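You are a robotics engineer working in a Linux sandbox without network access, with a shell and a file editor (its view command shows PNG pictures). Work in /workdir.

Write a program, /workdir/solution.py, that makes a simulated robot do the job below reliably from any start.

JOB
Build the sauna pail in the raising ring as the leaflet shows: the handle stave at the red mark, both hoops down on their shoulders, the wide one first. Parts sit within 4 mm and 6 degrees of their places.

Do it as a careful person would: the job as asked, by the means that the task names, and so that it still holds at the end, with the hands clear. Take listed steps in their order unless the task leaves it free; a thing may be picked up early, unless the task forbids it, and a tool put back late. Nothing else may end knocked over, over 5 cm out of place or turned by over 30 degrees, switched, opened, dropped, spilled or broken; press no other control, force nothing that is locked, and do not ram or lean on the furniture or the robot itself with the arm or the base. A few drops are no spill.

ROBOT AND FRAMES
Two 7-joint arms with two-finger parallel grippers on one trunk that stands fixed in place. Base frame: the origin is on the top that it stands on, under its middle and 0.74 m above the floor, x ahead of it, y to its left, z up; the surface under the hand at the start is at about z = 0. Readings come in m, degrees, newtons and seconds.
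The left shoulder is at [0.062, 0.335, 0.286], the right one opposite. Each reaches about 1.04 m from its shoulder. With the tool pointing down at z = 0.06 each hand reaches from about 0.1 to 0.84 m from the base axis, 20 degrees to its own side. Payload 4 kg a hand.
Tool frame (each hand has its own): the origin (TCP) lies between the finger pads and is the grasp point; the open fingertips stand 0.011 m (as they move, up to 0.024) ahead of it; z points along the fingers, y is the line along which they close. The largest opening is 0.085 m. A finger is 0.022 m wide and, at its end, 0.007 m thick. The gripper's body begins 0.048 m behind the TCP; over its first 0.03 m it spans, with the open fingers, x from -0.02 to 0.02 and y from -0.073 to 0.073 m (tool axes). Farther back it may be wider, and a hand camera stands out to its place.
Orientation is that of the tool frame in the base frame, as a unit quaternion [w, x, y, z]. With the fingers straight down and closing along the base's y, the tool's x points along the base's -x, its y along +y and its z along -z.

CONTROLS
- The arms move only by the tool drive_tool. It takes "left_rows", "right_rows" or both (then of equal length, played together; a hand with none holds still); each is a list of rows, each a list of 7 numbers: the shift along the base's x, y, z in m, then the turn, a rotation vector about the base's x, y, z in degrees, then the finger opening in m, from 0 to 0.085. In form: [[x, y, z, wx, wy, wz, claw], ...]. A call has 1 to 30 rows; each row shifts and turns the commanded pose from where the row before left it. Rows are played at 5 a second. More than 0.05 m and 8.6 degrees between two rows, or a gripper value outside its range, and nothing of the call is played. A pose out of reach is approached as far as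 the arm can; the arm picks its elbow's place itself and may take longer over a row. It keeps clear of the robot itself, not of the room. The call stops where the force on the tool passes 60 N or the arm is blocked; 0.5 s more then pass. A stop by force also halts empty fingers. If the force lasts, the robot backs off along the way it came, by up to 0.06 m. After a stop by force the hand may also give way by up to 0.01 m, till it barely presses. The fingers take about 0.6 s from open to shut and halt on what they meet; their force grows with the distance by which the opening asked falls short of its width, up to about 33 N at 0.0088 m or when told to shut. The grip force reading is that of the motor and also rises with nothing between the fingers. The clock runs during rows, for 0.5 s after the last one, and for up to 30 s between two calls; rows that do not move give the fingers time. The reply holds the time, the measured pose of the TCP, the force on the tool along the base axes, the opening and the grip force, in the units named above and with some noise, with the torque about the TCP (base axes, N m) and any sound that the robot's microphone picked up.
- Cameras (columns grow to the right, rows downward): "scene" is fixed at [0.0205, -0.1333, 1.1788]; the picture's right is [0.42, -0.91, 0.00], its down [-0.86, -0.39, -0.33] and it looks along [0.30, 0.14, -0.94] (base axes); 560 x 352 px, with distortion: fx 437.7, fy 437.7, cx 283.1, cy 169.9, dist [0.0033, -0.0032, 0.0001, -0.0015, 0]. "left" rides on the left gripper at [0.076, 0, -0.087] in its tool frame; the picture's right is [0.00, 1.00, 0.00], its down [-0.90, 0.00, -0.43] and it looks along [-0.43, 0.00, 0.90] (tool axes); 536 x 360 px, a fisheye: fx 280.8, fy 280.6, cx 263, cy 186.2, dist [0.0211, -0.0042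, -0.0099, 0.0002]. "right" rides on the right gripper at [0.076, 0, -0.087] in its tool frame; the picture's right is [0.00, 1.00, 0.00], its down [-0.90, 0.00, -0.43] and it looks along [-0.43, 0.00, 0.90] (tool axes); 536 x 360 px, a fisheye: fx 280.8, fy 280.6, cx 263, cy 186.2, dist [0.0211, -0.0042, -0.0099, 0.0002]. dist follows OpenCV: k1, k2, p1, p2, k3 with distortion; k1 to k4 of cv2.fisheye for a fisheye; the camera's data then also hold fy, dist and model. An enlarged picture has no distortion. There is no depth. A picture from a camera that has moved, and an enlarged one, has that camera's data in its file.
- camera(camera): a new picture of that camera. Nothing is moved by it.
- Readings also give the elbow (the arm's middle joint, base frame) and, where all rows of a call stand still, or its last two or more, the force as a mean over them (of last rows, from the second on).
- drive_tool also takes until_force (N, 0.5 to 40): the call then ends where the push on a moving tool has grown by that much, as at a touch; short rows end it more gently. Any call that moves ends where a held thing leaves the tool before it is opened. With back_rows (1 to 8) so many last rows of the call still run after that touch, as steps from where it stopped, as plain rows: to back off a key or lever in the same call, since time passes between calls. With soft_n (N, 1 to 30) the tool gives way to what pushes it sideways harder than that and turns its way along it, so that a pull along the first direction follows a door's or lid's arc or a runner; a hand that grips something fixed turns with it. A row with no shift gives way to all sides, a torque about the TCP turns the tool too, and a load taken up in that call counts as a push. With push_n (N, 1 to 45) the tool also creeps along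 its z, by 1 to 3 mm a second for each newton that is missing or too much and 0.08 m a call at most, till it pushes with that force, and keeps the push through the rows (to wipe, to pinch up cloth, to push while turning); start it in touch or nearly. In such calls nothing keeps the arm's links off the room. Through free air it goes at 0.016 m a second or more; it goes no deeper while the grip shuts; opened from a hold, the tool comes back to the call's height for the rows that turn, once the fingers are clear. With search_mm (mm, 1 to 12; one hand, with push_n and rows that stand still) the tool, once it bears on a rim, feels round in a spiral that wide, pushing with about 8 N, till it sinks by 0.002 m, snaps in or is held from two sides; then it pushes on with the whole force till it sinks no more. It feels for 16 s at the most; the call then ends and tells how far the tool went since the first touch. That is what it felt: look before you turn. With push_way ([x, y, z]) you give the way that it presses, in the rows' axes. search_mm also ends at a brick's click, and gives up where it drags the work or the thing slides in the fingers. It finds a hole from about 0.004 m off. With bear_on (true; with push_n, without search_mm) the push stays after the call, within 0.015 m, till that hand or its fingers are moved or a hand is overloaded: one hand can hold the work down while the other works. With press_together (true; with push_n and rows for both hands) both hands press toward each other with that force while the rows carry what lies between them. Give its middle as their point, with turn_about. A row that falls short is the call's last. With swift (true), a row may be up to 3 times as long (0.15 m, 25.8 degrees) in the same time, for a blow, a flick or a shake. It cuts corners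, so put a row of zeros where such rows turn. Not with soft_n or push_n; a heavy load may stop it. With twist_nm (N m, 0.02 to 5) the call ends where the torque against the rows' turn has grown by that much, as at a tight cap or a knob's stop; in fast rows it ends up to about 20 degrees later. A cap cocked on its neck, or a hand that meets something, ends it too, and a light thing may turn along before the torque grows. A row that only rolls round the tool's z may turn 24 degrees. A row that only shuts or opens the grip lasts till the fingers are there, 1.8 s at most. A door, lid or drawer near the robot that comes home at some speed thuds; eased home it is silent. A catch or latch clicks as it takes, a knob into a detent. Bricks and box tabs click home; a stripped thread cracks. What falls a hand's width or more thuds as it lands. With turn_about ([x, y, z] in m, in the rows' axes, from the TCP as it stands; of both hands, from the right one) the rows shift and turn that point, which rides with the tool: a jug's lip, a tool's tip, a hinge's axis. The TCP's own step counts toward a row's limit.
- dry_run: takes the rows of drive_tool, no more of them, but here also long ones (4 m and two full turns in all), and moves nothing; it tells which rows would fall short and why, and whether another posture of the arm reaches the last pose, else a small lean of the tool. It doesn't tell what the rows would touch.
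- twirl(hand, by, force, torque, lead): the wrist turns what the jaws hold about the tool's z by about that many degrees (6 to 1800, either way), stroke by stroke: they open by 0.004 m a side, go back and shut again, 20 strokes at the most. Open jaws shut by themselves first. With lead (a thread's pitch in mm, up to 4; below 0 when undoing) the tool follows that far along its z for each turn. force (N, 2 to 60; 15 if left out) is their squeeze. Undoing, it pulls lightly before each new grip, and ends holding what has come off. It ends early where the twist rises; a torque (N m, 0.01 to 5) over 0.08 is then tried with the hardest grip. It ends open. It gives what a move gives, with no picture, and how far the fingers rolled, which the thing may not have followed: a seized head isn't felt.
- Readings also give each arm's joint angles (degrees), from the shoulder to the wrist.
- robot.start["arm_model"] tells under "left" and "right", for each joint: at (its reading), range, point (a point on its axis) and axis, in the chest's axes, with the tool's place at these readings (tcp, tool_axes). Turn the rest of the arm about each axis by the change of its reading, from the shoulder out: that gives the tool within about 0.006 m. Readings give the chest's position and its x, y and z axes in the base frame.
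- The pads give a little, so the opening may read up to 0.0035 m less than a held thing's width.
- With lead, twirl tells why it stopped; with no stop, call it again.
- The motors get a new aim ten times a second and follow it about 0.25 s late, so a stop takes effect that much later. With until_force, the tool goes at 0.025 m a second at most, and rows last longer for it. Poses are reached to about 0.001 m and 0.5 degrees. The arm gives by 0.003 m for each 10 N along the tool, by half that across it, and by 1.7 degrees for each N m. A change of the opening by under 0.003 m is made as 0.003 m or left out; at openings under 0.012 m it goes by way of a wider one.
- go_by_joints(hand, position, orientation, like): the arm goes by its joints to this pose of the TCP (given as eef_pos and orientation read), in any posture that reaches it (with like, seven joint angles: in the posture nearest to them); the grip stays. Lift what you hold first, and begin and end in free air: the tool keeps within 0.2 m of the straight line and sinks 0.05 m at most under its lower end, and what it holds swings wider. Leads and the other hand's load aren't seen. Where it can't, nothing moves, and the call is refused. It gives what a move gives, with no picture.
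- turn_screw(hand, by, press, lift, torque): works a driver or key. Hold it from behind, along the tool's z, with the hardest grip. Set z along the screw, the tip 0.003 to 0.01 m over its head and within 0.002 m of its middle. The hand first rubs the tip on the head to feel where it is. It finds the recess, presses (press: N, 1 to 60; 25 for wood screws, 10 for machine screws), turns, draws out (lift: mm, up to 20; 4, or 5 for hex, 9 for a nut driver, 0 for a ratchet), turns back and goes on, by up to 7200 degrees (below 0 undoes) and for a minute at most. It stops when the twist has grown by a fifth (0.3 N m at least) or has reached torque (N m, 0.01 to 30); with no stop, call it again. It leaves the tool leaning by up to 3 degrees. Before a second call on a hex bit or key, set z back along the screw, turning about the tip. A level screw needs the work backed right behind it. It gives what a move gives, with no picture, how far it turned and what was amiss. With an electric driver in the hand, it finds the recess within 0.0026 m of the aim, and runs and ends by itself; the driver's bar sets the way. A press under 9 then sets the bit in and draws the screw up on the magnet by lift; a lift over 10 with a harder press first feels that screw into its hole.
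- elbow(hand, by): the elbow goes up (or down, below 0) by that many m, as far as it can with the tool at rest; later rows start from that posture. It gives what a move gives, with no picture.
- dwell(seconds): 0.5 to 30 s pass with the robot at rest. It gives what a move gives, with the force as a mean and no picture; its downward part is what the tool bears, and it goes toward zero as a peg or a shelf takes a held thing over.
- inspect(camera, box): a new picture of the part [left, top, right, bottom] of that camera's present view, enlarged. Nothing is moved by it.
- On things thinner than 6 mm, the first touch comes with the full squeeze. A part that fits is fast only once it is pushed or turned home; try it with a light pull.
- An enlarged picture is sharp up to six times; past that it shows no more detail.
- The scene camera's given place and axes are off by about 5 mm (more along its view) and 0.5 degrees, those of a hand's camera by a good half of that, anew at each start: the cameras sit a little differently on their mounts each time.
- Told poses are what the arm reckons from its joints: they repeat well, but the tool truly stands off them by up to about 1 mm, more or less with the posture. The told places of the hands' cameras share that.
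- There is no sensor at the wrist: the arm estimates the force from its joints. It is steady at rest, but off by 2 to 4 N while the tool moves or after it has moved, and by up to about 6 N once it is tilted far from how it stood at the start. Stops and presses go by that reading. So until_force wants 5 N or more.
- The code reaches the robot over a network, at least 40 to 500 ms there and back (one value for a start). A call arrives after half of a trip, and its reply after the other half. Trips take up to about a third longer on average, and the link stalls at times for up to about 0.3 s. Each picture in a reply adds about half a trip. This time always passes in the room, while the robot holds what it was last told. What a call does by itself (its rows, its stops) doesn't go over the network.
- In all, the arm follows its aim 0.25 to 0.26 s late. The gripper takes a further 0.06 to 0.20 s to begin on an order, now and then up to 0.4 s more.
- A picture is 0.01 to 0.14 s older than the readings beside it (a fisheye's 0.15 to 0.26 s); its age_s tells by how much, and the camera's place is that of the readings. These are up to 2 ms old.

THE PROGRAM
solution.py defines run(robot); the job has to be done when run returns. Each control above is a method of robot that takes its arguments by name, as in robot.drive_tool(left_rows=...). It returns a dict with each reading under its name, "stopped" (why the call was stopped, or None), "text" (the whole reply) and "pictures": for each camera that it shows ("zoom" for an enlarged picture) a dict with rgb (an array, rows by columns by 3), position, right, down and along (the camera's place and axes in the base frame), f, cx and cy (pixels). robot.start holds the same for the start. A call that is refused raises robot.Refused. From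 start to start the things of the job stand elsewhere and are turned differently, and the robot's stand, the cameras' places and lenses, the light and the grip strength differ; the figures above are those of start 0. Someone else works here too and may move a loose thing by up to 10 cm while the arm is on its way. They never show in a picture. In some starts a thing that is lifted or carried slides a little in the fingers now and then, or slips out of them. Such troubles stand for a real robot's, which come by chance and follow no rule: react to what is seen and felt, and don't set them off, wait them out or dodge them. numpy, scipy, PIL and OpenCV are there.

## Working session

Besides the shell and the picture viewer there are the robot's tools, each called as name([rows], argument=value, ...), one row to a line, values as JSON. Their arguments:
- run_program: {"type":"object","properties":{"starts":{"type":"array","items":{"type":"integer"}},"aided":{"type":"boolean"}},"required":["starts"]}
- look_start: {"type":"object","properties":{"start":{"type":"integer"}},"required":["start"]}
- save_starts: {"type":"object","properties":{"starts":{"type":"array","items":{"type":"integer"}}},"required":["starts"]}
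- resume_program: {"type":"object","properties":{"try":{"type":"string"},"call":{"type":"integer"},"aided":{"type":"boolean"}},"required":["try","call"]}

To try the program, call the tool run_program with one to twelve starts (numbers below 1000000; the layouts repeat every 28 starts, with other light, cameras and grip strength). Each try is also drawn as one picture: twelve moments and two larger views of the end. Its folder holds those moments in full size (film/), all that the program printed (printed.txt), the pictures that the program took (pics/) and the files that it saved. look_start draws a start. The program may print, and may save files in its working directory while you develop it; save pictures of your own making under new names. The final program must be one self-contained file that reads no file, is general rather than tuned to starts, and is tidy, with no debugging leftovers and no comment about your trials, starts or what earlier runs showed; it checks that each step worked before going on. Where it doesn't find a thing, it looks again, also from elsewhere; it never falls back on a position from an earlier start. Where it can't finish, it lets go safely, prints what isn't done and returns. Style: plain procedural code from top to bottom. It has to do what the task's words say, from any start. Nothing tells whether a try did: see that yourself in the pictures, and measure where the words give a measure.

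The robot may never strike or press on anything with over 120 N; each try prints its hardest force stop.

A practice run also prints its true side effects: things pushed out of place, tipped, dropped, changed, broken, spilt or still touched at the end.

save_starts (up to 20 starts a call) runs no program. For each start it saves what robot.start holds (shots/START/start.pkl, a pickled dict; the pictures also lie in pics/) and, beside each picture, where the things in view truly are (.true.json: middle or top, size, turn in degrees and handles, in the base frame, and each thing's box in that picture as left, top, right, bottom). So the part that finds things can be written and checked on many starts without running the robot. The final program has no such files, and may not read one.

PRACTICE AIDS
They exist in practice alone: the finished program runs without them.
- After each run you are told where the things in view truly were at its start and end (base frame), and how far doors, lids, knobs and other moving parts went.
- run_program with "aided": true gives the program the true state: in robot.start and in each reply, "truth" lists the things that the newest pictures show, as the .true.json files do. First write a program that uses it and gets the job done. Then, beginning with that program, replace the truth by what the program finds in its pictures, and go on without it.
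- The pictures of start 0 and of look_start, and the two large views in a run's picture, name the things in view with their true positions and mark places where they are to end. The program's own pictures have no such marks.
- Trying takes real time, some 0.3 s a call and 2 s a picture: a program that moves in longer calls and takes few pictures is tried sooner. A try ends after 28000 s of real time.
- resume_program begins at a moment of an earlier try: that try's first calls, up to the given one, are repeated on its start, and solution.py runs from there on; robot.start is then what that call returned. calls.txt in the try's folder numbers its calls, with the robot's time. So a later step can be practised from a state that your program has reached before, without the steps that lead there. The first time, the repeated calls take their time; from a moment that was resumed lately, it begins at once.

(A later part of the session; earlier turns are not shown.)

```bash
cd /workdir; cat src/65_spot.py
```

```text
# ---------------------------------------------------------------- surveying the table

def tints(pics, mix, height, low, high, cell):
    """For each picture, a plan of a blend of log colours against the table's; NaN where not shown."""
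    plans = []
    for pic in pics:
        plan, shown = plan_view(pic, height, low, high, cell)
        table = np.median(np.log(pic.rgb[::5, ::5] + 0.02) @ mix)
        plans.append(np.where(shown, np.log(plan + 0.02) @ np.float32(mix) - table, np.nan))
    return np.array(plans, np.float32)


def mean_plan(plans):
    return np.nansum(plans, 0) / np.maximum(np.isfinite(plans).sum(0), 1.5)


def least_plan(plans):
    return np.nan_to_num(np.fmin.reduce(plans))


def locate(zones, size, headings, low, cell, least):
    """Scores and level poses of a pattern: zones(x, y) lists plans with a weight and a mask each."""
    x, y = (np.indices([2 * int(size / cell) + 1] * 2) - int(size / cell)) * cell
    scores, poses = [], []
    for T in turn("z", headings):
        score = sum(cv2.filter2D(plan, -1, weight * mask / mask.sum(), borderType=cv2.BORDER_CONSTANT)
                    for plan, weight, mask in zones(x * T[0, 0] + y * T[1, 0], x * T[0, 1] + y * T[1, 1]))
        peaks = (score > least) & (score == cv2.dilate(score, np.ones((9, 9))))
        scores.append(score[peaks])
        poses.append(shift(*(low + cell * np.argwhere(peaks)).T) @ T)
    return np.concatenate(scores), np.concatenate(poses)


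def best_apart(scores, poses, distance):
    """The poses from the best score down, without near repeats."""
    kept, order = [], np.argsort(-scores)
    while len(order):
        kept.append(poses[order[0]])
        near = np.linalg.norm(poses[order, :2, 3] - kept[-1][:2, 3], axis=1) < distance
        order = order[~(near & (np.abs(poses[order, :3, 2] @ kept[-1][:3, 2]) > 0.9))]
    return kept


def spot_leaflet(pics, low, high):
    """Boxes round the leaflet, a white board that leans back from its foot; none if not seen."""
    plans = tints(pics, [-1, 0, 1], 0.0, low, high, 0.004).clip(0, 0.4)
    white, always_white = mean_plan(plans), least_plan(plans)

    def zones(x, y):
        board = (x > 0) & (x < 0.02) & (np.abs(y) < 0.21)
        return [(white, 1, board), (white, -1, (x < 0) & (x > -0.05) & (np.abs(y) < 0.21)),
                (always_white, -0.3, (x > 0) & (x < 0.1) & (np.abs(np.abs(y) - 0.22) < 0.01)),
                (always_white, 0.3, (x > 0) & (x < 0.1) & (np.abs(np.abs(y) - 0.2) < 0.01))]

    feet = best_apart(*locate(zones, 0.25, np.arange(-45.0, 45.0, 1.5), low, 0.004, 0.15), 1.0)
    return [box for foot in feet[:1]
            for box in ((foot @ turn("y", 30) @ shift(0.03, 0, 0.153), np.array([0.032, 0.213, 0.155])),
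                        (foot @ shift(0.14, 0, 0.1), np.array([0.06, 0.213, 0.1])))]


def rack_guesses(pics, rack, low, high, covers):
    """Rough poses of dark blocks with a row of darker slots, of this rack's size."""
    cell, length = 0.002, rack.corners[:, 1].max()
    plans = tints(pics, [0, 1, 0], RACK_TOP, low, high, cell).clip(-1.5, 0.0)
    dark, pale = least_plan(plans), -least_plan(-plans)
    x, y = np.indices(dark.shape) * cell + low[:, None, None]
    dark[inside(np.c_[x.ravel(), y.ravel(), np.full(x.size, 0.033)], covers, 0.003).reshape(x.shape)] = -0.6
    dark[np.hypot(x - S.ring[0, 3], y - S.ring[1, 3]) < RING_OUTER + 0.015] = 0.0

    def zones(x, y):
        body = (np.abs(x) < 0.032) & (np.abs(y) < length)
        slot = body & (np.abs(x) < 0.0225) & (np.abs((y + length + 0.004) % 0.046 - 0.023) < 0.007)
        return [(pale, 0.5, (np.abs(x) < 0.038) & (np.abs(y) < length + 0.012) & ~body), (dark, -1, slot),
                (dark.clip(-1.5, -0.6) - dark.clip(-0.6, 0), 1, body & ~slot)]

    return best_apart(*locate(zones, 0.155, np.arange(-90.0, 90.0, 4.0), low, cell, -0.1), 0.03)


def rack_places(rack):
    """The poses of staves that stand upright in the rack's slots."""
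    along = 0.046 * (np.arange(rack.slots) - (rack.slots - 1) / 2)
    return rack.pose @ shift(0, along, RACK_FLOOR + HALF_LENGTH) @ turn("z", 90)


def hoop_guesses(red, hoop, low, cell):
    """Rough poses of a hoop in a block of cells: circles through two red cells that meet many more."""
    radius, corner = hoop.corners[:, 0].max() - 0.001, np.r_[low, 0]
    spots = np.argwhere(red > 0.7) * cell + corner
    if not len(spots):
        return []
    a, b = spots[S.random.integers(len(spots), size=(2, 300000))]
    half = np.linalg.norm(a - b, axis=1) / 2
    some = np.flatnonzero((half > 0.5 * radius) & (half < radius))[:5000]
    chords = facing((b - a)[some], [0.01, 0.02, 1], (a + b)[some] / 2)
    rolls = turn("z", np.arange(0.0, 360.0, 15.0))[:, None]
    poses = (chords @ rolls @ shift(np.sqrt(radius**2 - half[some]**2)) @ turn("x", 90)).reshape(-1, 4, 4)
    poses = poses[poses[:, 2, 2] > -0.05]
    points = placed(poses, circle(radius, 0, 30))
    scores = ndimage.map_coordinates(red, (points - corner).T / cell, order=0).mean(0)
    scores += 0.1 * (points[..., 2].max(1) < 0.025)
    return best_apart(scores[scores > 0.4], poses[scores > 0.4], 0.02)


def lying_guesses(pics, low, high):
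    """Rough poses of pale boards of a stave's size that lie, lean or stand on edge within these bounds."""
    cell, rise, border = 0.003, 0.008, 24
    low, high = low - border * cell, high + border * cell
    slopes, pale = [], []
    for height in 0.01 + rise * np.arange(14):
        plans = tints(pics, [0, 0, 1], height, low, high, cell)
        slope = np.stack(np.gradient(ndimage.gaussian_filter(plans, (0, 0.7, 0.7)), axis=(1, 2)), -1)
        slopes.append(mean_plan(slope / np.sqrt((slope**2).sum(-1, keepdims=True) + 0.08**2)))
        pale.append(mean_plan(plans))
    slopes, pale = np.array(slopes, np.float32).reshape(-1, 2), np.array(pale, np.float32)
    likely = ndimage.uniform_filter(pale[:7], (1, 5, 5)).max(0) > 0.05
    cells = np.argwhere(likely[border:-border, border:-border]) + border
    strides = np.array([pale.shape[2], 1, pale[0].size])
    along = np.outer(np.linspace(-1, 1, 7), [0, 0, 0.048])

    def spots(points):
        steps = np.round((points - [0, 0, 0.01]) / [cell, cell, rise]).astype(int)
        return (steps @ strides)[:, None] + cells @ strides[:2]

    broad, narrow = (0.0195, shift(0.004)), (0.006, shift(0.016) @ turn("z", 90))
    lies = [(0.01, 0, 0), (0.02, 0, 0), (0.035, 0, 0), (0.022, 0, 40), (0.019, 10, 0), (0.035, 10, 0), (0.028, 19, 0),
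            (0.043, 20, 0), (0.036, 28, 0), (0.043, 37, 0), (0.05, 50, 0), (0.057, 64, 0)]
    scores, poses = [], []
    for height, pitch, roll, half_width, middle in [lie + broad for lie in lies] + [(0.035, 0, 0) + narrow]:
        across = np.outer([-1, 0, 1], [0, 0.55 * half_width, 0])
        sides = [(along + [0, half_width * s, 0], (0, s, 0)) for s in (1, -1)]
        sides += [(across + [0, 0, 0.057 * s], (0, 0, s)) for s in (1, -1)]
        headings = turn("z", np.arange(0, 360 if pitch or roll else 180, 7.5))
        for T in shift(z=height) @ headings @ turn("y", 90 - pitch) @ turn("z", roll):
            falls = [-slopes[spots(placed(T, points))].mean(0) @ unit(T[:2, :3] @ out) for points, out in sides]
            paleness = np.minimum(pale.ravel()[spots(placed(T, along))], 0.3).mean(0)
            score = np.array([0.25, 0.25, 0.15, 0.15]) @ falls + 0.2 * np.minimum(*falls[:2]) + paleness - 0.3
            scores.append(score[score > 0.35])
            poses.append(shift(*(low + cell * cells[score > 0.35]).T) @ T @ middle)
    return best_apart(np.concatenate(scores), np.concatenate(poses), 0.025)


def standing_guesses(pics, low, high):
    """Rough poses of staves whose pale tops show at a stave's height within these bounds."""
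    plans = tints(pics, [0, 0, 1], 0.119, low, high, 0.002)
    top = least_plan(plans).clip(-0.2, 0.5) * (np.isfinite(plans).sum(0) > 1)

    def zones(x, y):
        return [(top, 1, (np.abs(x) < 0.003) & (np.abs(y) < 0.015)),
                (top, -0.9, (np.abs(np.abs(x) - 0.0095) < 0.0025) & (np.abs(y) < 0.02))]

    found = locate(zones, 0.025, np.arange(0.0, 180.0, 15.0), low, 0.002, 0.17)
    return [T @ shift(z=0.119 - HALF_LENGTH) for T in best_apart(*found, 0.02)]


def inside(points, boxes, margin=0.0):
    """Which points lie within the boxes."""
    return box_gap(np.c_[points, np.zeros(len(points))][:, None], boxes) < margin


def likely_poses(pics, shape, guess, hiders):
    """Poses near a guess in which a stave may be: any way round, standing, on edge or lying flat."""
    guesses = guess @ TURNED_OVER
    x, z, position = guesses[:, :3, 0], guesses[:, :3, 2], guesses[:, :3, 3]
    if abs(guess[2, 2]) > 0.9:
        return np.vstack([guesses[:1], facing(z * [0, 0, 1], x, position) @ turn("y", -LEAN)])
    if abs(guess[2, 1]) > 0.9:
        on_edge = facing(z, x * [1, 1, 0], position)
        return on_edge @ turn("z", SECTOR / 2 * on_edge[:, 2, 1])
    if guess[2, 3] > 0.02:
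        return guesses
    flat = facing(z * [1, 1, 0], x * [0, 0, 1], position * [1, 1, 0] + [0, 0, 0.007])
    return np.array([fit(pics, shape, flat, hiders, 0.0015, 0, FLAT)[0], *guesses])


def identify(pics, guess, hiders, finest):
    """The stave, plain or with the handle and any way round, that best fits the pictures near a guess."""
    hiders = hiders + boxes_of(S.racks.values())
    guesses = likely_poses(pics, S.plain, guess, hiders)
    on_its_head = guesses[:, 2, 2] < -0.9
    T, share = fit(pics, S.plain, guesses[~on_its_head], hiders, finest)
    stave = SimpleNamespace(shape=S.plain, pose=T, share=share)
    if on_its_head.any() and finest <= 0.001:
        T, share = fit(pics, S.plain, guesses[on_its_head], hiders, finest)
        if share > 1.15 * stave.share:
            stave = SimpleNamespace(shape=S.plain, pose=T, share=share)
    if next_slot() == 0:
        T, share = fit(pics, S.handle, likely_poses(pics, S.handle, stave.pose, hiders), hiders, finest)
        if share > 0.85 * stave.share:
            stave = SimpleNamespace(shape=S.handle, pose=T, share=share)
    lowest = placed(stave.pose, stave.shape.corners)[:, 2].min()
    if lowest < (0.0 if stave.pose[2, 2] > 0.9 else 0.005):
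        stave.pose = shift(z=min(-lowest, 0.004)) @ stave.pose
    return stave


def measure(pics, stave, hiders):
    """The stave as close pictures show it; a lying one that fits poorly is sought along its length and afresh."""
    seen = identify(pics, stave.pose, hiders, 0.001)
    if seen.share > 0.6 or abs(seen.pose[2, 2]) > 0.9:
        return seen
    slid, _ = fit(pics, seen.shape, seen.pose @ shift(z=np.arange(-0.048, 0.05, 0.008)), hiders, tries=0)
    fresh = [guess for guess in lying_guesses(pics, stave.pose[:2, 3] - 0.04, stave.pose[:2, 3] + 0.04)
             if inside(spine(guess), hiders, 0.002).mean() < 0.4]
    return max([seen] + [identify(pics, guess, hiders, 0.001) for guess in [slid] + fresh[:2]],
               key=lambda one: one.share)


def spine(T):
    """Points along the middle of a stave."""
    return placed(T, np.outer(np.linspace(-1, 1, 9), [0, 0, 0.045]))


def confirm(pics, guesses, finest, misses):
    """Notes the staves that show at the guesses, until so many guesses have failed."""
    for guess in guesses:
        taken = not_staves() + boxes_of(S.loose)
        if misses and inside(spine(guess), taken, 0.002).mean() < 0.4:
            stave = identify(pics, guess, taken, finest)
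            lowest = placed(stave.pose, stave.shape.corners)[:, 2].min()
            if stave.share > 0.4 and -0.006 < lowest < 0.05 and inside(spine(stave.pose), taken).mean() < 0.3:
                S.loose.append(stave)
            else:
                misses -= 1


def spot_staves(pics, low, high, finest):
    """Notes the staves that show within the bounds and were not known."""
    confirm(pics, standing_guesses(pics, low, high), finest, 4)
    confirm(pics, lying_guesses(pics, low, high), finest, 4 + 3 * min(S.stalls, 4))


def spot_rack(hand, slots, pics, low, high):
    """Notes the rack on this hand's side, unless it has shown more clearly before."""
    shape, covers = rack_shape(slots), boxes_of(S.loose)
    for guess in rack_guesses(pics, shape, low, high, covers)[:1]:
        angle, across = combinations(np.arange(-12, 13, 3), np.arange(-0.018, 0.019, 0.006))
        T, share = fit(pics, shape, guess @ turn("z", angle) @ shift(across), covers, 0.0015, 2, LEVEL)
        if hand not in S.racks or share > S.racks[hand].share:
            S.racks[hand] = SimpleNamespace(shape=shape, slots=slots, pose=T, share=share)


def spot_hoops(pics, low, high):
    """Finds the hoops that are not yet round the pail; a ring that suits both goes to the better fit."""
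    cell, covers, found = 0.004, boxes_of(S.loose + S.seated) + S.leaflet, []
    red = np.stack([mean_plan(np.clip(5 * tints(pics, [1, -1, 0], height, low, high, cell) - 0.5, 0, 1))
                    for height in np.arange(0, 0.24, cell)], -1)
    x, y = np.indices(red.shape[:2]) * cell + (low - S.ring[:2, 3])[:, None, None]
    red[np.hypot(x, y) < RING_OUTER, :int(0.07 / cell)] = 0.0
    for hoop in S.hoops[S.hoops_on:]:
        hoop.pose = None
        for guess in hoop_guesses(red, hoop.shape, low, cell)[:8]:
            T, share = align(pics, hoop.shape, guess, (0.005, 0.003, 0.002), covers)
            lowest = placed(T, hoop.shape.corners)[:, 2].min()
            at_pail = np.linalg.norm(T[:2, 3] - S.ring[:2, 3]) < 0.13
            if -0.014 < lowest < (PAIL_TOP + 0.02 if at_pail else RING_TOP):
                flat = T[2, 2] > 0.995 and lowest < 0.005
                found.append((share + 0.1 * flat, shift(z=max(0, -lowest)) @ T, hoop))
    taken = [S.ring @ shift(z=0.07)]
    for merit, T, hoop in sorted(found, key=lambda result: -result[0]):
        if merit > 0.26 and hoop.pose is None and all(apart(T, other)[0] > 0.05 for other in taken):
            hoop.pose = T
            taken.append(T)


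def survey():
    """Looks over each half of the table from three sides and notes what lies on it."""
    pics, centre = {}, S.ring[:2, 3]
    for hand in HANDS:
        park(OTHER[hand])
        middle, first = placed(S.ring, [0, 0.3 * SIDE[hand], 0]), 50 * S.surveys
        views = [look(hand, middle, upward([[22], [12]], side + np.array([0, -25, 25])), 0.62,
                      0.46 if S.stalls % 3 == 2 else 0.36, np.arange(6) / 2)
                 for side in (first, first + 120, first + 240)]
        pics[hand] = [pic for pic in views if pic]
        if not pics[hand]:
            raise Setback(f"the {hand} camera gets no view of the table")
    everything = pics["left"] + pics["right"]
    S.surveys += 1
    if S.surveys == 1 and calibrate(S.ring_pics + everything) > 0.0007:
        raise Setback("the cameras do not agree on where the ring is")
    S.leaflet = spot_leaflet(everything, centre - [0, 0.45], centre + [0.45, 0.45]) or S.leaflet
    for hand, slots, right_end, left_end in (("left", 6, -0.03, 0.62), ("right", 5, -0.76, 0.03)):
        low, high = centre + [-0.36, right_end], centre + [0.43, left_end]
        spot_staves(pics[hand], low, high, 0.002)
        if hand not in S.racks or S.racks[hand].share < 0.3:
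            spot_rack(hand, slots, pics[hand], low, high)
        if hand in S.racks:
            confirm(pics[hand], rack_places(S.racks[hand]), 0.002, slots)
    S.loose = sorted(S.loose, key=lambda stave: (stave.shape is S.plain, -stave.share))[:STAVES - len(S.seated)]
    spot_hoops(everything, centre + [-0.36, -0.8], centre + [0.45, 0.63])


def close_views(hand, points, face, hiders):
    """Two pictures of the points from directions well apart, clear of hiders and not along the face."""
    target, directions = points.mean(0), upward([[12], [22], [32], [42]], np.arange(0.0, 360.0, 30.0))
    costs = np.array([4 * behind(target + 0.34 * way, points, hiders).mean() for way in directions])
    costs += np.repeat([0.2, 0, 0.3, 0.7], 12) + 5 * np.maximum(0, 0.5 - np.abs(directions @ face))
    pics = []
    for _ in range(4):
        pic = look(hand, target, directions, 0.34, 0.14, costs)
        if pic is None:
            break
        if in_view(pic, points).mean() > 0.6:
            pics.append(pic)
        if len(pics) == 2:
            return pics
        costs += near_to(directions, pic.eye[:3, 3] - target)
    raise Setback(f"the {hand} camera gets no clear view of {np.round(target, 2)}")


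def study(hand, stave):
    """Measures a stave and its neighbours from close by; returns the pictures."""
    park(OTHER[hand])
    points = placed(stave.pose, stave.shape.balls[:, :3])
    middle, others = points.mean(0), [other for other in S.loose if other is not stave]
    pics = close_views(hand, points, stave.pose[:3, 0], not_staves() + boxes_of(others))
    for one in [stave] + [other for other in others if np.linalg.norm(other.pose[:3, 3] - middle) < 0.12]:
        hiders = not_staves() + boxes_of([other for other in S.loose if other is not one])
        seen = measure(pics, one, hiders)
        if seen.share > 0.35:
            vars(one).update(vars(seen))
        elif one is stave:
            raise Setback("a stave is not where it was seen")
    S.loose = [stave] + [other for other in others if inside(spine(other.pose), boxes_of([stave])).mean() < 0.5]
    spot_staves(pics, middle[:2] - 0.09, middle[:2] + 0.09, 0.001)
    return pics
```

```bash
cd /workdir; cat src/70_take.py
```

```text
# ---------------------------------------------------------------- taking and holding parts
# A hold is a tool pose in a part's frame; a part's grip is the inverse: its pose in the tool frame.

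PINCH_OPENING = 0.026


def top_holds(shape):
    """Holds that pinch a stave's top between its faces, upright or tilted towards an edge."""
    tilt, flip = combinations([0, 11, -11, 17, -17, 26, -26], [90, -90])
    middle = shift(z=shape.corners[:, 2].max() - 0.011)
    return middle @ turn("x", 180 + tilt) @ turn("z", flip) @ shift(z=0.012 - finger_reach(0.01)), np.abs(tilt) / 40


def side_holds(stave, pinches):
    """Holds across a stave, with their openings and costs.

    Cheap ones reach well past the stave's widest line and leave room for one of the pinches."""
    top = stave.shape.corners[:, 2].max()
    along, side, roll, pitch, flip, gap, bite = combinations(
        np.arange(-0.048, top - 0.005, 0.008), [0, 90, 180, 270], [-24, -12, -6, 0, 6, 12, 24],
        [45, 60, 75, 90, 105, 120, 135], [0, 180], [0.009, 0.005, 0.002], [0.012, 0.008, 0.005, 0.001])
    holds = shift(z=along) @ turn("z", side + roll) @ turn("y", pitch) @ turn("z", flip)
    ways = stave.pose[2, :3] @ holds[:, :3, :3]
    broad = np.interp(along, [-0.017, -0.016, 0.037, 0.038, 0.068, 0.069],
                      [0.043, 0.0415, 0.0405, 0.039, 0.038, 0.032])
    width = np.where(side % 180, 0.013, broad)
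    floor = 0.011 * np.abs(ways[:, 0]) + (width / 2 + 0.005) * np.abs(ways[:, 1]) - 0.0003
    bite = np.minimum(bite, ((stave.pose @ holds)[:, 2, 3] - floor) / np.maximum(-ways[:, 2], 0.1))
    widest = 0.0025 * np.cos(np.radians(side)) + width / 2 * np.abs(np.sin(np.radians(roll)))
    past = bite * np.sin(np.radians(pitch)) + 0.007 * np.abs(np.cos(np.radians(pitch))) - widest
    costs = (2.5 * (1 + ways[:, 2]) + np.abs(roll) / 12 + np.abs(pitch - 90) / 90 + np.abs(along + 0.07 - top) * 25
             + 700 * np.maximum(0, 0.004 - past) - 30 * past + 0.001 / gap + 3 * (along > top - 0.048))
    keep = (ways[:, 2] < -0.55) & (past > -0.0015) & (bite > -0.0005)
    holds = (holds @ shift(z=bite - finger_reach(width)))[keep]
    bulk = hand_balls(0.04)[hand_balls(0.04)[:, 3] > 0.01]
    room = np.zeros(len(holds))
    for pinch in pinches:
        room = np.maximum(room, ball_gap(moved_balls(holds, bulk), moved_balls(pinch, bulk)))
    openings = width + 2 * gap + 0.04 * (side % 180 > 0) * np.abs(np.sin(np.radians(roll)))
    return holds, openings[keep].round(3), costs[keep] + 150 * np.maximum(0, 0.025 - room)


def ways_down(tools, opening_height):
    """For tool poses: the poses to hover at, to come down to, and to close at (n, 3, 4, 4)."""
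    near = tools @ shift(z=-0.035)
    return np.stack([shift(z=np.maximum(opening_height - near[:, 2, 3], 0.03)) @ near, near, tools], 1)


def tool_gaps(tools, openings, boxes):
    """Clearance of the open gripper from the boxes at tool poses and on its way to them."""
    gaps = np.ones(len(tools))
    for opening in np.unique(openings):
        for back, up in ((0, 0), (0.015, 0), (0.035, 0), (0.035, 0.035), (0.035, 0.07), (0, 0.04)):
            some = (openings == opening) & (gaps > -0.002)
            if some.any():
                balls = moved_balls(shift(z=up) @ tools[some] @ shift(z=-back), hand_balls(opening))
                gaps[some] = np.minimum(gaps[some], box_gap(balls, boxes))
                gaps[some] = np.minimum(gaps[some], np.where(table_gap(balls) < -0.001, -1, 1))
    return gaps


def plan_take(part, hand, holds, openings, costs, least_gap):
    """The cheapest of the holds that this hand can get to with that much room, or None.

    Where a take has failed, more room is wanted, and a hold unlike the one tried."""
    tools = part.pose @ holds
    gaps = tool_gaps(tools, openings, clutter(part))
    for missed in S.missed:
        distance, angle = apart(tools, missed)
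        gaps = gaps - 0.002 * (distance < 0.05)
        costs = costs + 2 * ((distance < 0.012) & (angle < 10))
    variety = S.random.normal(0, 0.03 + 0.15 * max(S.stalls - 1, 0), len(costs))
    costs = costs + 200 * np.maximum(0, 0.006 - gaps) + variety
    order = np.argsort(costs)[gaps[np.argsort(costs)] > least_gap]
    alike = np.round(np.c_[tools[order, :3, 3] / 0.012, 6 * tools[order, :3, 2], 2 * tools[order, :3, 0]])
    order = order[np.sort(np.unique(alike, axis=0, return_index=True)[1])]
    for some in (order[:25], order[25:100], order[100::len(order) // 150 + 1]):
        best = choose(hand, ways_down(tools[some], 0.175), costs[some], hand_balls(0.06), clutter(),
                      parked_arm(OTHER[hand]), 0.1)
        if best:
            k = some[best[0]]
            return SimpleNamespace(hand=hand, hold=holds[k], opening=openings[k], posture=best[1][0],
                                   cost=best[2] - 4 * SIDE[hand] * part.pose[1, 3])
    return None


def lies_over(upper, lower):
    lifted = moved_balls(shift(z=np.arange(0.008, 0.06, 0.008)) @ lower.pose, lower.shape.balls - [0, 0, 0, 0.003])
    return box_gap(lifted, boxes_of([upper])).min() < 0


def covered(part):
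    """Whether a loose part lies over this one; of two that seem to cross, the lower one is covered."""
    return any(lies_over(other, part) and (other.pose[2, 3] > part.pose[2, 3] or not lies_over(part, other))
               for other in S.loose + S.hoops[S.hoops_on:] if other is not part and other.pose is not None)


def take(part, plan, pics):
    """Takes a part as planned, after a last look from just above it, and lifts it."""
    hand = plan.hand
    park(OTHER[hand])
    travel(hand, plan.posture)
    set_fingers(hand, plan.opening)
    pic = snap(hand, placed(part.pose, part.shape.balls[:, :3]).mean(0), 0.11)
    hiders = boxes_of([other for other in [*S.loose, *S.seated, *S.racks.values()] if other is not part])
    T, _ = align(pics + [pic], part.shape, part.pose, (0.002, 0.0015, 0.001), hiders)
    if support([pic], part.shape, T, hiders) < 0.3:
        raise Setback("a part is no longer where it was measured")
    tool = shift(*(T[:2, 3] - part.pose[:2, 3])) @ part.pose @ plan.hold
    part.pose = T
    S.missed.append(tool)
    for goal in ways_down(tool[None], 0.175)[0, 1:]:
        feel_to(hand, goal)
    set_fingers(hand, 0.0)
    part.grip, S.held[hand] = inverse(S.tool[hand]) @ part.pose, part
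    S.loose = [other for other in S.loose if other is not part]
    if rise(hand) or S.width[hand] < EMPTY:
        raise Setback(f"the {hand} hand did not lift its part")
    S.missed.pop()


def find_grip(hand, pics, grips, slack=FREE):
    """The held part's grip, one of these or slid from the first of them, and how well the pictures bear it out."""
    part, tool = S.held[hand], S.tool[hand]
    T, share = fit(pics, part.shape, tool @ grips, tries=4, slack=slack)
    if share < 0.5:
        pads = tool @ shift(z=finger_reach(S.width[hand]) - 0.005)
        swings = [*turn("y", np.r_[-72.0:73.0:6.0, -12.0:13.0:3.0]),
                  *turn("x", np.r_[-36.0:37.0:4.0] * (slack is FREE))]
        spread = np.array([0.005, 0, 0.005, 0, 0, 0.1 * (slack is FREE)]) * (0.2 if is_hoop(part) else 1)
        slides = nudge(S.random.normal(0, spread, (len(swings), 6)))
        slid, better = fit(pics, part.shape, pads @ swings @ inverse(pads) @ tool @ slides @ grips[0], slack=slack)
        T = slid if better > 1.1 * share else T
    return inverse(tool) @ T, support(pics, part.shape, T)


def check_grip(hand, pics, grips, slack=FREE):
    """Notes how the hand holds its part; returns by what distance and angle that has changed."""
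    part = S.held[hand]
    grip, share = find_grip(hand, pics, grips, slack)
    if share < 0.35:
        raise Setback(f"the {hand} hand does not hold its part as it should")
    before, part.grip = part.grip, grip
    return apart(before, grip)


def pinched_grips(stave):
    """The stave's grip with its top flat between the pads, and the same with its faces swapped."""
    middle = stave.grip @ stave.shape.midplane
    flat = facing(middle[:3, 2] * [1, 0, 1], middle[:3, 0] * [0, 1, 0], middle[:3, 3] * [1, 0, 1])
    return flat @ TURNED_OVER[:2] @ inverse(stave.shape.midplane)


def held_points(hand):
    part = S.held[hand]
    return placed(S.tool[hand] @ part.grip, part.shape.balls[:, :3])


def let_go(hand, opening, back=0.04):
    """Opens the fingers and draws them off."""
    set_fingers(hand, min(opening, OPEN))
    S.held[hand] = None
    feel_to(hand, S.tool[hand] @ shift(z=-back), 20)


def rise(hand):
    """Lifts the hand and its load straight up above what stands round it; returns why it was stopped."""
    balls = moved_balls(S.tool[hand], carried_balls(hand))
    at_handle = S.seated and ball_gap(balls * [1, 1, 0, 1], np.r_[way_in(0)[3, :2, 3], 0, 0.03][None]) < 0
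    lift = (0.21 if at_handle else 0.14) - table_gap(balls)
    return drive(hand, shift(z=lift) @ S.tool[hand], 0.005, until_force=25) if lift > 0.005 else None


def resting_places(hand):
    """Poses in which the held part touches the table: lying flat, or leaning if it is held by its end."""
    part = S.held[hand]
    hold, rest = inverse(part.grip), np.eye(4)
    if not is_hoop(part):
        quarters = [(axis, angle) for axis in "yx" for angle in (90, -90)]
        axis, angle = min(quarters, key=lambda quarter: (turn(*quarter) @ hold)[2, 2])
        rest = turn(axis, angle if (turn(axis, angle) @ hold)[2, 2] < -0.5 else 0.6 * angle)
    tips = moved_balls(rest @ hold, hand_balls(S.width[hand]))
    lowest = min(placed(rest, part.shape.corners)[:, 2].min(), table_gap(tips))
    x, y, angle = combinations(np.arange(-0.16, 0.33, 0.03), np.arange(-0.52, 0.53, 0.04), np.arange(0, 360, 30))
    return S.ring @ shift(x, y, -lowest) @ turn("z", angle) @ rest


def put_down(hand):
    """Lays the held part down where it has room."""
    part, hold = S.held[hand], inverse(S.held[hand].grip)
    places = resting_places(hand)
    room = box_gap(moved_balls(places, part.shape.balls) * [1, 1, 0.1, 1], clutter())
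    keep = np.flatnonzero((room > 0.012) & (places[:, 0, 3] > 0.14))
    opening = min(S.width[hand] + 0.018, OPEN)
    keep = keep[tool_gaps(places[keep] @ hold, np.full(len(keep), opening), clutter()) > 0.006]
    costs = (60 * np.maximum(0, 0.045 - room) + 3 * np.maximum(0, SIDE[hand] * places[:, 1, 3])
             + 2 * np.linalg.norm(places[:, :2, 3] - S.tool[hand][:2, 3], axis=1))
    keep = keep[np.argsort(costs[keep])[:600]]
    tools = places[keep] @ hold
    park(OTHER[hand])
    best = choose(hand, np.stack([shift(z=0.15) @ tools, tools], 1), costs[keep], hand_balls(opening), clutter(),
                  standing_arm(OTHER[hand]), 0.1)
    if best is None:
        raise Setback("there is no free place to put a part down")
    travel(hand, best[1][0])
    drive(hand, tools[best[0]], 0.005, until_force=7)
    part.pose = S.tool[hand] @ part.grip
    let_go(hand, opening)
    rise(hand)


def ways_out(stave):
    """Shifts along which a lying stave slides to where a hand can take it, the best first."""
    angle, length = combinations(np.arange(0, 360, 7.5), np.arange(0.02, 0.21, 0.015))
    ways = placed(turn("z", angle), [1, 0, 0]) * length[:, None]
    boxes = clutter(stave)
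    gaps = np.array([box_gap(moved_balls(shift(*(share * ways).T) @ stave.pose, stave.shape.balls), boxes)
                     for share in np.linspace(0, 1, 9)])
    waists = placed(stave.pose, [0, 0, -0.012]) + ways
    grasps = np.stack([facing([0, 0, -1], sign * stave.pose[:3, 2], waists * [1, 1, 0] + [0, 0, 0.027])
                       for sign in (1, -1)], 1)
    room = tool_gaps(grasps.reshape(-1, 4, 4), np.full(2 * len(ways), 0.06), boxes).reshape(-1, 2)
    brush = np.maximum(0, np.minimum(gaps[0], 0.004) - gaps.min(0))
    free = ((brush < 0.007) & (gaps[-1] > 0.002) & (room.max(1) > 0.008)
            & (waists[:, 0] > 0.12) & (waists[:, 0] < S.ring[0, 3] + 0.36))
    costs = (length + 50 * brush + 5 * np.maximum(0, 0.02 - room.max(1)) + np.maximum(0, 0.25 - waists[:, 0])
             + S.random.normal(0, 0.015 * min(S.stalls, 4), len(ways)))
    order = np.flatnonzero(free)[np.argsort(costs[free])]
    for k in np.r_[order[:10], order[10::len(order) // 40 + 1]]:
        downs = ways_down(grasps[k, room[k] > 0.008], 0.175)
        if any(choose(hand, downs, [0, 0], hand_balls(0.06), boxes, parked_arm(OTHER[hand]), 0.1) for hand in HANDS):
            yield ways[k]


def plan_drag(stave, hands):
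    """How one of the hands can slide a lying stave out under its fingertips, or None."""
    side, tilt, roll = combinations(np.arange(0, 360, 45), [0, 15, 30], np.arange(0, 360, 45))
    top = placed(stave.pose, stave.shape.balls[:, :3]).mean(0) + [0, 0, 0.005]
    tools = (shift(*top) @ turn("z", side) @ turn("y", 180 + tilt) @ turn("z", roll)
             @ shift(z=-finger_reach(0) - 0.009 * np.sin(np.radians(tilt))))
    for way in ways_out(stave):
        clear = np.min([tool_gaps(shift(*(share * way)) @ tools, np.zeros(len(tools)), clutter(stave))
                        for share in (0, 0.25, 0.5, 0.75, 1)], 0) > 0.002
        sequences = np.concatenate([ways_down(tools[clear], 0.175), shift(*way) @ tools[clear, None]], 1)
        for hand in hands:
            best = choose(hand, sequences, tilt[clear] / 15, hand_balls(0), clutter(), parked_arm(OTHER[hand]), 0.1)
            if best:
                return SimpleNamespace(hand=hand, tools=sequences[best[0]], posture=best[1][0], way=way)
    return None


def drag(plan):
    """Presses shut fingers on a lying stave and slides it along the table."""
    hand = plan.hand
    park(OTHER[hand])
    travel(hand, plan.posture)
    set_fingers(hand, 0.0)
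    feel_to(hand, plan.tools[1])
    drive(hand, shift(z=-0.006) @ plan.tools[2], 0.003, until_force=6)
    drive(hand, shift(*plan.way) @ S.tool[hand], 0.004, push_n=7, push_way=[0, 0, -1])
    feel_to(hand, S.tool[hand] @ shift(z=-0.035), 25)
    rise(hand)
```

```bash
cd /workdir; cat src/75_seat.py
```

```text
# ---------------------------------------------------------------- standing the staves in the ring

def next_slot():
    """The first empty place, counted anticlockwise from the red mark; None if the ring is full."""
    return min(set(range(STAVES)) - {stave.slot for stave in S.seated}, default=None)


def way_in(slot, outward=0.0):
    """A stave's poses over and outside of its place, beside its neighbours, between them, and home."""
    wide_berth = 0.03 if slot in (1, STAVES - 1) else 0.015
    steps = shift([wide_berth, 0.014, outward, outward], 0, GROOVE_FLOOR + np.array([0.14, 0.033, 0.03, 0]))
    return S.ring @ turn("z", slot * SECTOR) @ steps @ SEATED


def seated_stave(slot):
    return SimpleNamespace(shape=S.plain if slot else S.handle, pose=way_in(slot)[3], slot=slot)


def plan_seat(hand, hold, start=None):
    """The postures in which this hand, with this hold, stands a stave in the next place, or None."""
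    tools = way_in(next_slot()) @ hold
    along = np.array([tools[0] + share * (tools[1] - tools[0]) for share in (0, 0.3, 0.6)] + list(tools[1:]))
    gap = min(box_gap(moved_balls(along, hand_balls(0.011)), clutter()).min(),
              tool_gaps(tools[3:], np.array([PINCH_OPENING]), clutter())[0])
    if gap < 0.0:
        return None
    return choose(hand, tools[None], [200 * max(0, 0.004 - gap)], hand_balls(PINCH_OPENING), clutter(),
                  parked_arm(OTHER[hand]), 0.1, start)


def seating_holds(hand, shape):
    """The top holds with which this hand can stand a stave in the next place, and their costs."""
    holds, costs = top_holds(shape)
    plans = [plan_seat(hand, hold, S.parked[hand]) for hold in holds]
    costs = costs + [plan[2] if plan else np.inf for plan in plans]
    return holds[np.isfinite(costs)], costs[np.isfinite(costs)]


def plan_stave(stave, hands, least_gap):
    """How to take a stave: by its top if it stands and can go straight in, else across it."""
    plans = []
    if stave.pose[2, 2] > 0.8:
        for hand in hands:
            holds, costs = seating_holds(hand, stave.shape)
            plans.append(plan_take(stave, hand, holds, np.full(len(holds), PINCH_OPENING), costs, least_gap))
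    direct = any(plans)
    if not direct:
        for hand in hands:
            pinches = seating_holds(OTHER[hand], stave.shape)[0]
            holds, openings, costs = side_holds(stave, pinches)
            plans.append(plan_take(stave, hand, holds, openings, costs + 8 * (len(pinches) == 0), least_gap))
    plan = min(filter(None, plans), key=lambda plan: plan.cost, default=None)
    if plan:
        plan.direct = direct
    return plan


def plan_handover(giver, taker):
    """The taker's hold and both arms' postures for passing the stave over free table, or None."""
    stave = S.held[giver]
    given = inverse(stave.grip)
    holds, costs = seating_holds(taker, stave.shape)
    giving = moved_balls(given, hand_balls(S.width[giver] + 0.016))
    gaps = np.min([ball_gap(moved_balls(holds @ shift(z=-back), hand_balls(0.036)), giving) for back in (0, 0.03)], 0)
    costs = costs + 100 * np.maximum(0, 0.012 - gaps)
    for k in [k for k in np.argsort(costs) if gaps[k] > 0.003][:4]:
        spots = S.random.uniform([0.25, -0.35, 0.2], [0.48, 0.35, 0.3], (20000, 3))
        places = pose(Rotation.random(len(spots), S.random).as_matrix(), spots)
        gives, takes = places @ given, places @ holds[k]
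        aside = np.abs(spots[:, 1] - S.ring[1, 3])
        keep = ((gives[:, 2, 2] < -0.3) & (takes[:, 2, 2] < -0.3) & (aside > 0.17) & (aside < 0.4)
                & ((takes - gives)[:, 1, 2] * SIDE[giver] > 0.5))
        gives, takes = gives[keep][:300], takes[keep][:300]
        total = 3 * gives[:, 2, 3]
        for hand, tools in ((giver, gives), (taker, takes)):
            index, joints, strain = postures(hand, tools)
            least = np.full(len(tools), np.inf)
            np.minimum.at(least, index, strain + effort(S.joints[hand], joints))
            total = total + least
        for n in np.argsort(total)[:20]:
            give = choose(giver, (gives[n] @ shift(z=[-0.07, 0]))[None], [0], carried_balls(giver), obstacles(),
                          standing_arm(taker))
            if give:
                other = np.concatenate(whole_arm(giver, give[1][1:], hand_balls(S.width[giver])), 1)[0]
                receive = choose(taker, (takes[n] @ shift(z=[-0.08, 0]))[None], [0], hand_balls(0.036), obstacles(),
                                 other[other[:, 3] > 0.021])
                if receive:
                    return holds[k], give[1][1], receive[1][0]
    return None


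def hand_over(giver):
    """Passes the stave to the other hand, which takes it by its top; returns whether it could."""
    taker, stave = OTHER[giver], S.held[giver]
    for _ in range(3):
        park(taker)
        plan = plan_handover(giver, taker) if len(seating_holds(taker, stave.shape)[0]) else None
        if plan is None:
            return False
        hold, giving, taking = plan
        travel(giver, giving)
        set_fingers(taker, 0.036)
        grips = stave.grip @ TURNED_OVER
        pics = watch(giver, grips)[:-1] if S.width[giver] < 0.025 else []
        travel(taker, taking)
        pics += [snap(hand, held_points(giver).mean(0), 0.1) for hand in HANDS]
        distance, angle = check_grip(giver, pics, grips)
        if distance < 0.01 and angle < 10:
            break
    else:
        return False
    goal = S.tool[giver] @ stave.grip @ hold
    feel_to(taker, goal @ shift(z=-0.04))
    feel_to(taker, goal, 10)
    set_fingers(taker, 0.0)
    if not 0.004 < S.width[taker] < 0.016:
        let_go(taker, 0.036, 0.08)
        raise Setback(f"the {taker} hand did not get hold of the stave's top")
    stave.grip, S.held[taker] = inverse(S.tool[taker]) @ S.tool[giver] @ stave.grip, stave
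    let_go(giver, S.width[giver] + 0.02, 0.07)
    return True


def watch(hand, grips, slack=FREE):
    """Pictures of the held part: face on from the other hand, till one is clear, and from its own."""
    if S.width[hand] < EMPTY:
        raise Setback(f"a part has slipped out of the {hand} hand")
    points = held_points(hand)
    target, directions = points.mean(0), upward([[40], [52], [64]], np.arange(0.0, 360.0, 20.0))
    eyes, body = target + 0.3 * directions, moved_balls(S.tool[hand], hand_balls(S.width[hand]))
    sight = np.insert(np.linspace(target + 0.04 * directions, eyes, 12, axis=1), 3, 0.0, axis=2)
    costs = 3 * (1 - np.abs(directions @ S.tool[hand][:3, 1])) + 100 * np.maximum(0, 0.015 - ball_gap(sight, body))
    costs += [1.5 * behind(eye, 3 * points - 2 * eye, not_staves()).mean() for eye in eyes]
    pics = []
    for _ in range(3):
        pic = look(OTHER[hand], target, directions, 0.3, 0.13, costs)
        if pic is None:
            break
        pics.append(pic)
        if find_grip(hand, [pic], grips, slack)[1] > 0.45:
            break
        costs += near_to(directions, pic.eye[:3, 3] - target)
    return pics + [snap(hand, target, 0.1)]


def present(hand):
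    """Brings the pinched stave over the next place and measures there how it is held."""
    stave = S.held[hand]
    plan = plan_seat(hand, inverse(stave.grip))
    for _ in range(2):
        if plan:
            park(OTHER[hand])
            travel(hand, plan[1][0])
            grips = pinched_grips(stave)
            _, angle = check_grip(hand, watch(hand, grips, PINCHED), grips, PINCHED)
            plan = plan_seat(hand, inverse(stave.grip))
            if plan and angle < 20:
                return
    raise Setback("the stave cannot go in as it is held")


def seat(hand):
    """Stands the held stave in the next place of the ring and checks that it stands there."""
    stave, slot = S.held[hand], next_slot()
    S.begun = max(S.begun, slot + 1)
    for outward in (-0.0004, -0.002, 0.0012, -0.0034):
        present(hand)
        way = way_in(slot, outward)
        tools = way @ inverse(stave.grip)
        for goal in (tools[1], tools[2], shift(z=-0.002) @ tools[3]):
            if drive(hand, goal, 0.004, until_force=10):
                break
        if S.width[hand] < EMPTY:
            raise Setback("the stave slipped out on its way down")
        if (S.tool[hand] @ stave.grip)[2, 3] < way[3, 2, 3] + 0.004:
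            break
        for goal in tools[2::-1]:
            if goal[2, 3] > S.tool[hand][2, 3] - 0.004:
                feel_to(hand, goal, 25)
    else:
        raise Setback("the stave does not go down into the groove")
    let_go(hand, PINCH_OPENING)
    drive(hand, shift(z=0.05) @ S.tool[hand])
    S.seated.append(seated_stave(slot))
    if not stands(S.seated[-1], [snap(side, way[3, :3, 3], 0.12) for side in HANDS]):
        S.stock_taken = False


def round_about(stave):
    """Boxes of what may hide a stave in the groove."""
    others = [other for other in S.seated if other is not stave]
    return boxes_of(others) + [(S.ring, np.array([0.09, 0.09, RING_TOP]))]


def crown_share(stave, T, pics):
    return align(pics, stave.shape.crown, T, (0.003, 0.002, 0.0015), round_about(stave), CLOSE)[1]


def stands(stave, pics):
    """Whether the pictures show the stave upright in its place."""
    if crown_share(stave, stave.pose, pics) > 0.39:
        return True
    T, _ = fit(pics, stave.shape, [stave.pose], round_about(stave), tries=2)
    off = np.linalg.norm(difference(stave.pose, T) * [1, 1, 0.4, 0.03, 0.03, 0.02])
    return off < 0.0045 and crown_share(stave, T, pics) > 0.39


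def find_askew(stave, pics):
    """Seeks a stave that leans in its place in the groove; returns whether it is there."""
    sideways, outward = combinations(np.arange(-30, 31, 5), [-6, 0, 6, 12])
    corner = shift(0, -0.02 * np.sign(sideways), -HALF_LENGTH)
    guesses = stave.pose @ corner @ turn("x", sideways) @ turn("y", outward) @ inverse(corner)
    stave.pose, stave.share = fit(pics, stave.shape, guesses, round_about(stave))
    return min(stave.share, crown_share(stave, stave.pose, pics)) > 0.34


def pail_views(tilt, side=90):
    """Pictures of the pail from about this far round to the left and to the right."""
    pics, swerves = [], np.array([0, 20, -20, 40, -40])
    for hand in HANDS:
        park(OTHER[hand])
        directions = upward([[tilt], [tilt - 8]], side * SIDE[hand] + swerves)
        costs = np.abs(swerves) / 30 + [[0], [0.5]]
        pics.append(look(hand, placed(S.ring, [0, 0, 0.09]), directions, 0.33, 0.13, costs))
    if not all(pics):
        raise Setback("the cameras get no view of the pail")
    return pics


def check_pail():
    """Notes in which of the places begun a stave stands upright; returns the staves that lean."""
    begun = doubtful = S.seated = [seated_stave(slot) for slot in range(S.begun)]
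    pics = []
    for tilt, side in ((35, 115), (20, 90), (45, 70)):
        if doubtful:
            pics += pail_views(tilt, side)
            doubtful = [stave for stave in doubtful if not stands(stave, pics[-2:])]
    leaning = [stave for stave in doubtful if find_askew(stave, pics)]
    S.seated = [stave for stave in begun if all(stave is not one for one in doubtful)]
    return leaning


def in_pail(stave):
    return np.linalg.norm(stave.pose[:2, 3] - S.ring[:2, 3]) < 0.045


def in_the_way(slot):
    """The loose staves that lie in the pail or where the next stave has to come down."""
    way = way_in(slot)
    balls = moved_balls(np.linspace(way[1:], way[0], 6).reshape(-1, 4, 4), S.plain.balls)
    return [stave for stave in S.loose if in_pail(stave) or box_gap(balls, boxes_of([stave])).min() < 0.004]


def next_stave():
    """Picks the stave to take next, with a plan: what is in the way first, then from the ring out.

    If none of them can be taken, a neighbour has to make room, or the pail's wall has to be opened."""
    wanted = [stave for stave in S.loose if (stave.shape is S.handle) == (next_slot() == 0)]
    wanted = in_the_way(next_slot()) or sorted(wanted, key=lambda stave: (
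        min(apart(stave.pose, S.ring)[0], 0.2) - 0.03 * (stave.pose[2, 2] > 0.9)))
    if not wanted:
        raise Setback("no stave for the next place is to be seen")
    near = sorted([stave for stave in S.loose if apart(stave.pose, wanted[0].pose)[0] < 0.16],
                  key=lambda stave: apart(stave.pose, wanted[0].pose)[0])
    if S.seated and any(map(in_pail, wanted)):
        near = [stave for stave in near if apart(stave.pose, S.ring)[0] < 0.12] + S.seated[::-1]
    for staves, least_gap in ((wanted, 0.003), (wanted, 0.001), (near, 0.001)):
        for stave in staves:
            plan = None if covered(stave) else plan_stave(stave, HANDS, least_gap)
            if plan:
                return stave, plan
    return min(near, key=covered), None


def add_stave():
    """Stands one more stave in the ring, or else moves one to where it is better taken."""
    stave, plan = next_stave()
    hand, shape = plan.hand if plan else HANDS[int(stave.pose[1, 3] < 0)], stave.shape
    S.seated = [other for other in S.seated if other is not stave]
    pics = study(hand, stave)
    if covered(stave) or stave.shape is not shape:
        return
    plan = plan_stave(stave, [hand], 0.0005) or plan_stave(stave, [OTHER[hand]], 0.0005)
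    if plan is None:
        plan = plan_drag(stave, [hand, OTHER[hand]])
        if plan is None:
            raise Setback("a stave can be neither taken nor slid out")
        drag(plan)
        S.stock_taken = False
        return
    hand = plan.hand
    take(stave, plan, pics)
    fits = (stave.shape is S.handle) == (next_slot() == 0) and not in_the_way(next_slot())
    if fits and plan.direct:
        seat(hand)
    elif fits and hand_over(hand):
        seat(OTHER[hand])
    else:
        put_down(hand)
        S.stock_taken = False
```

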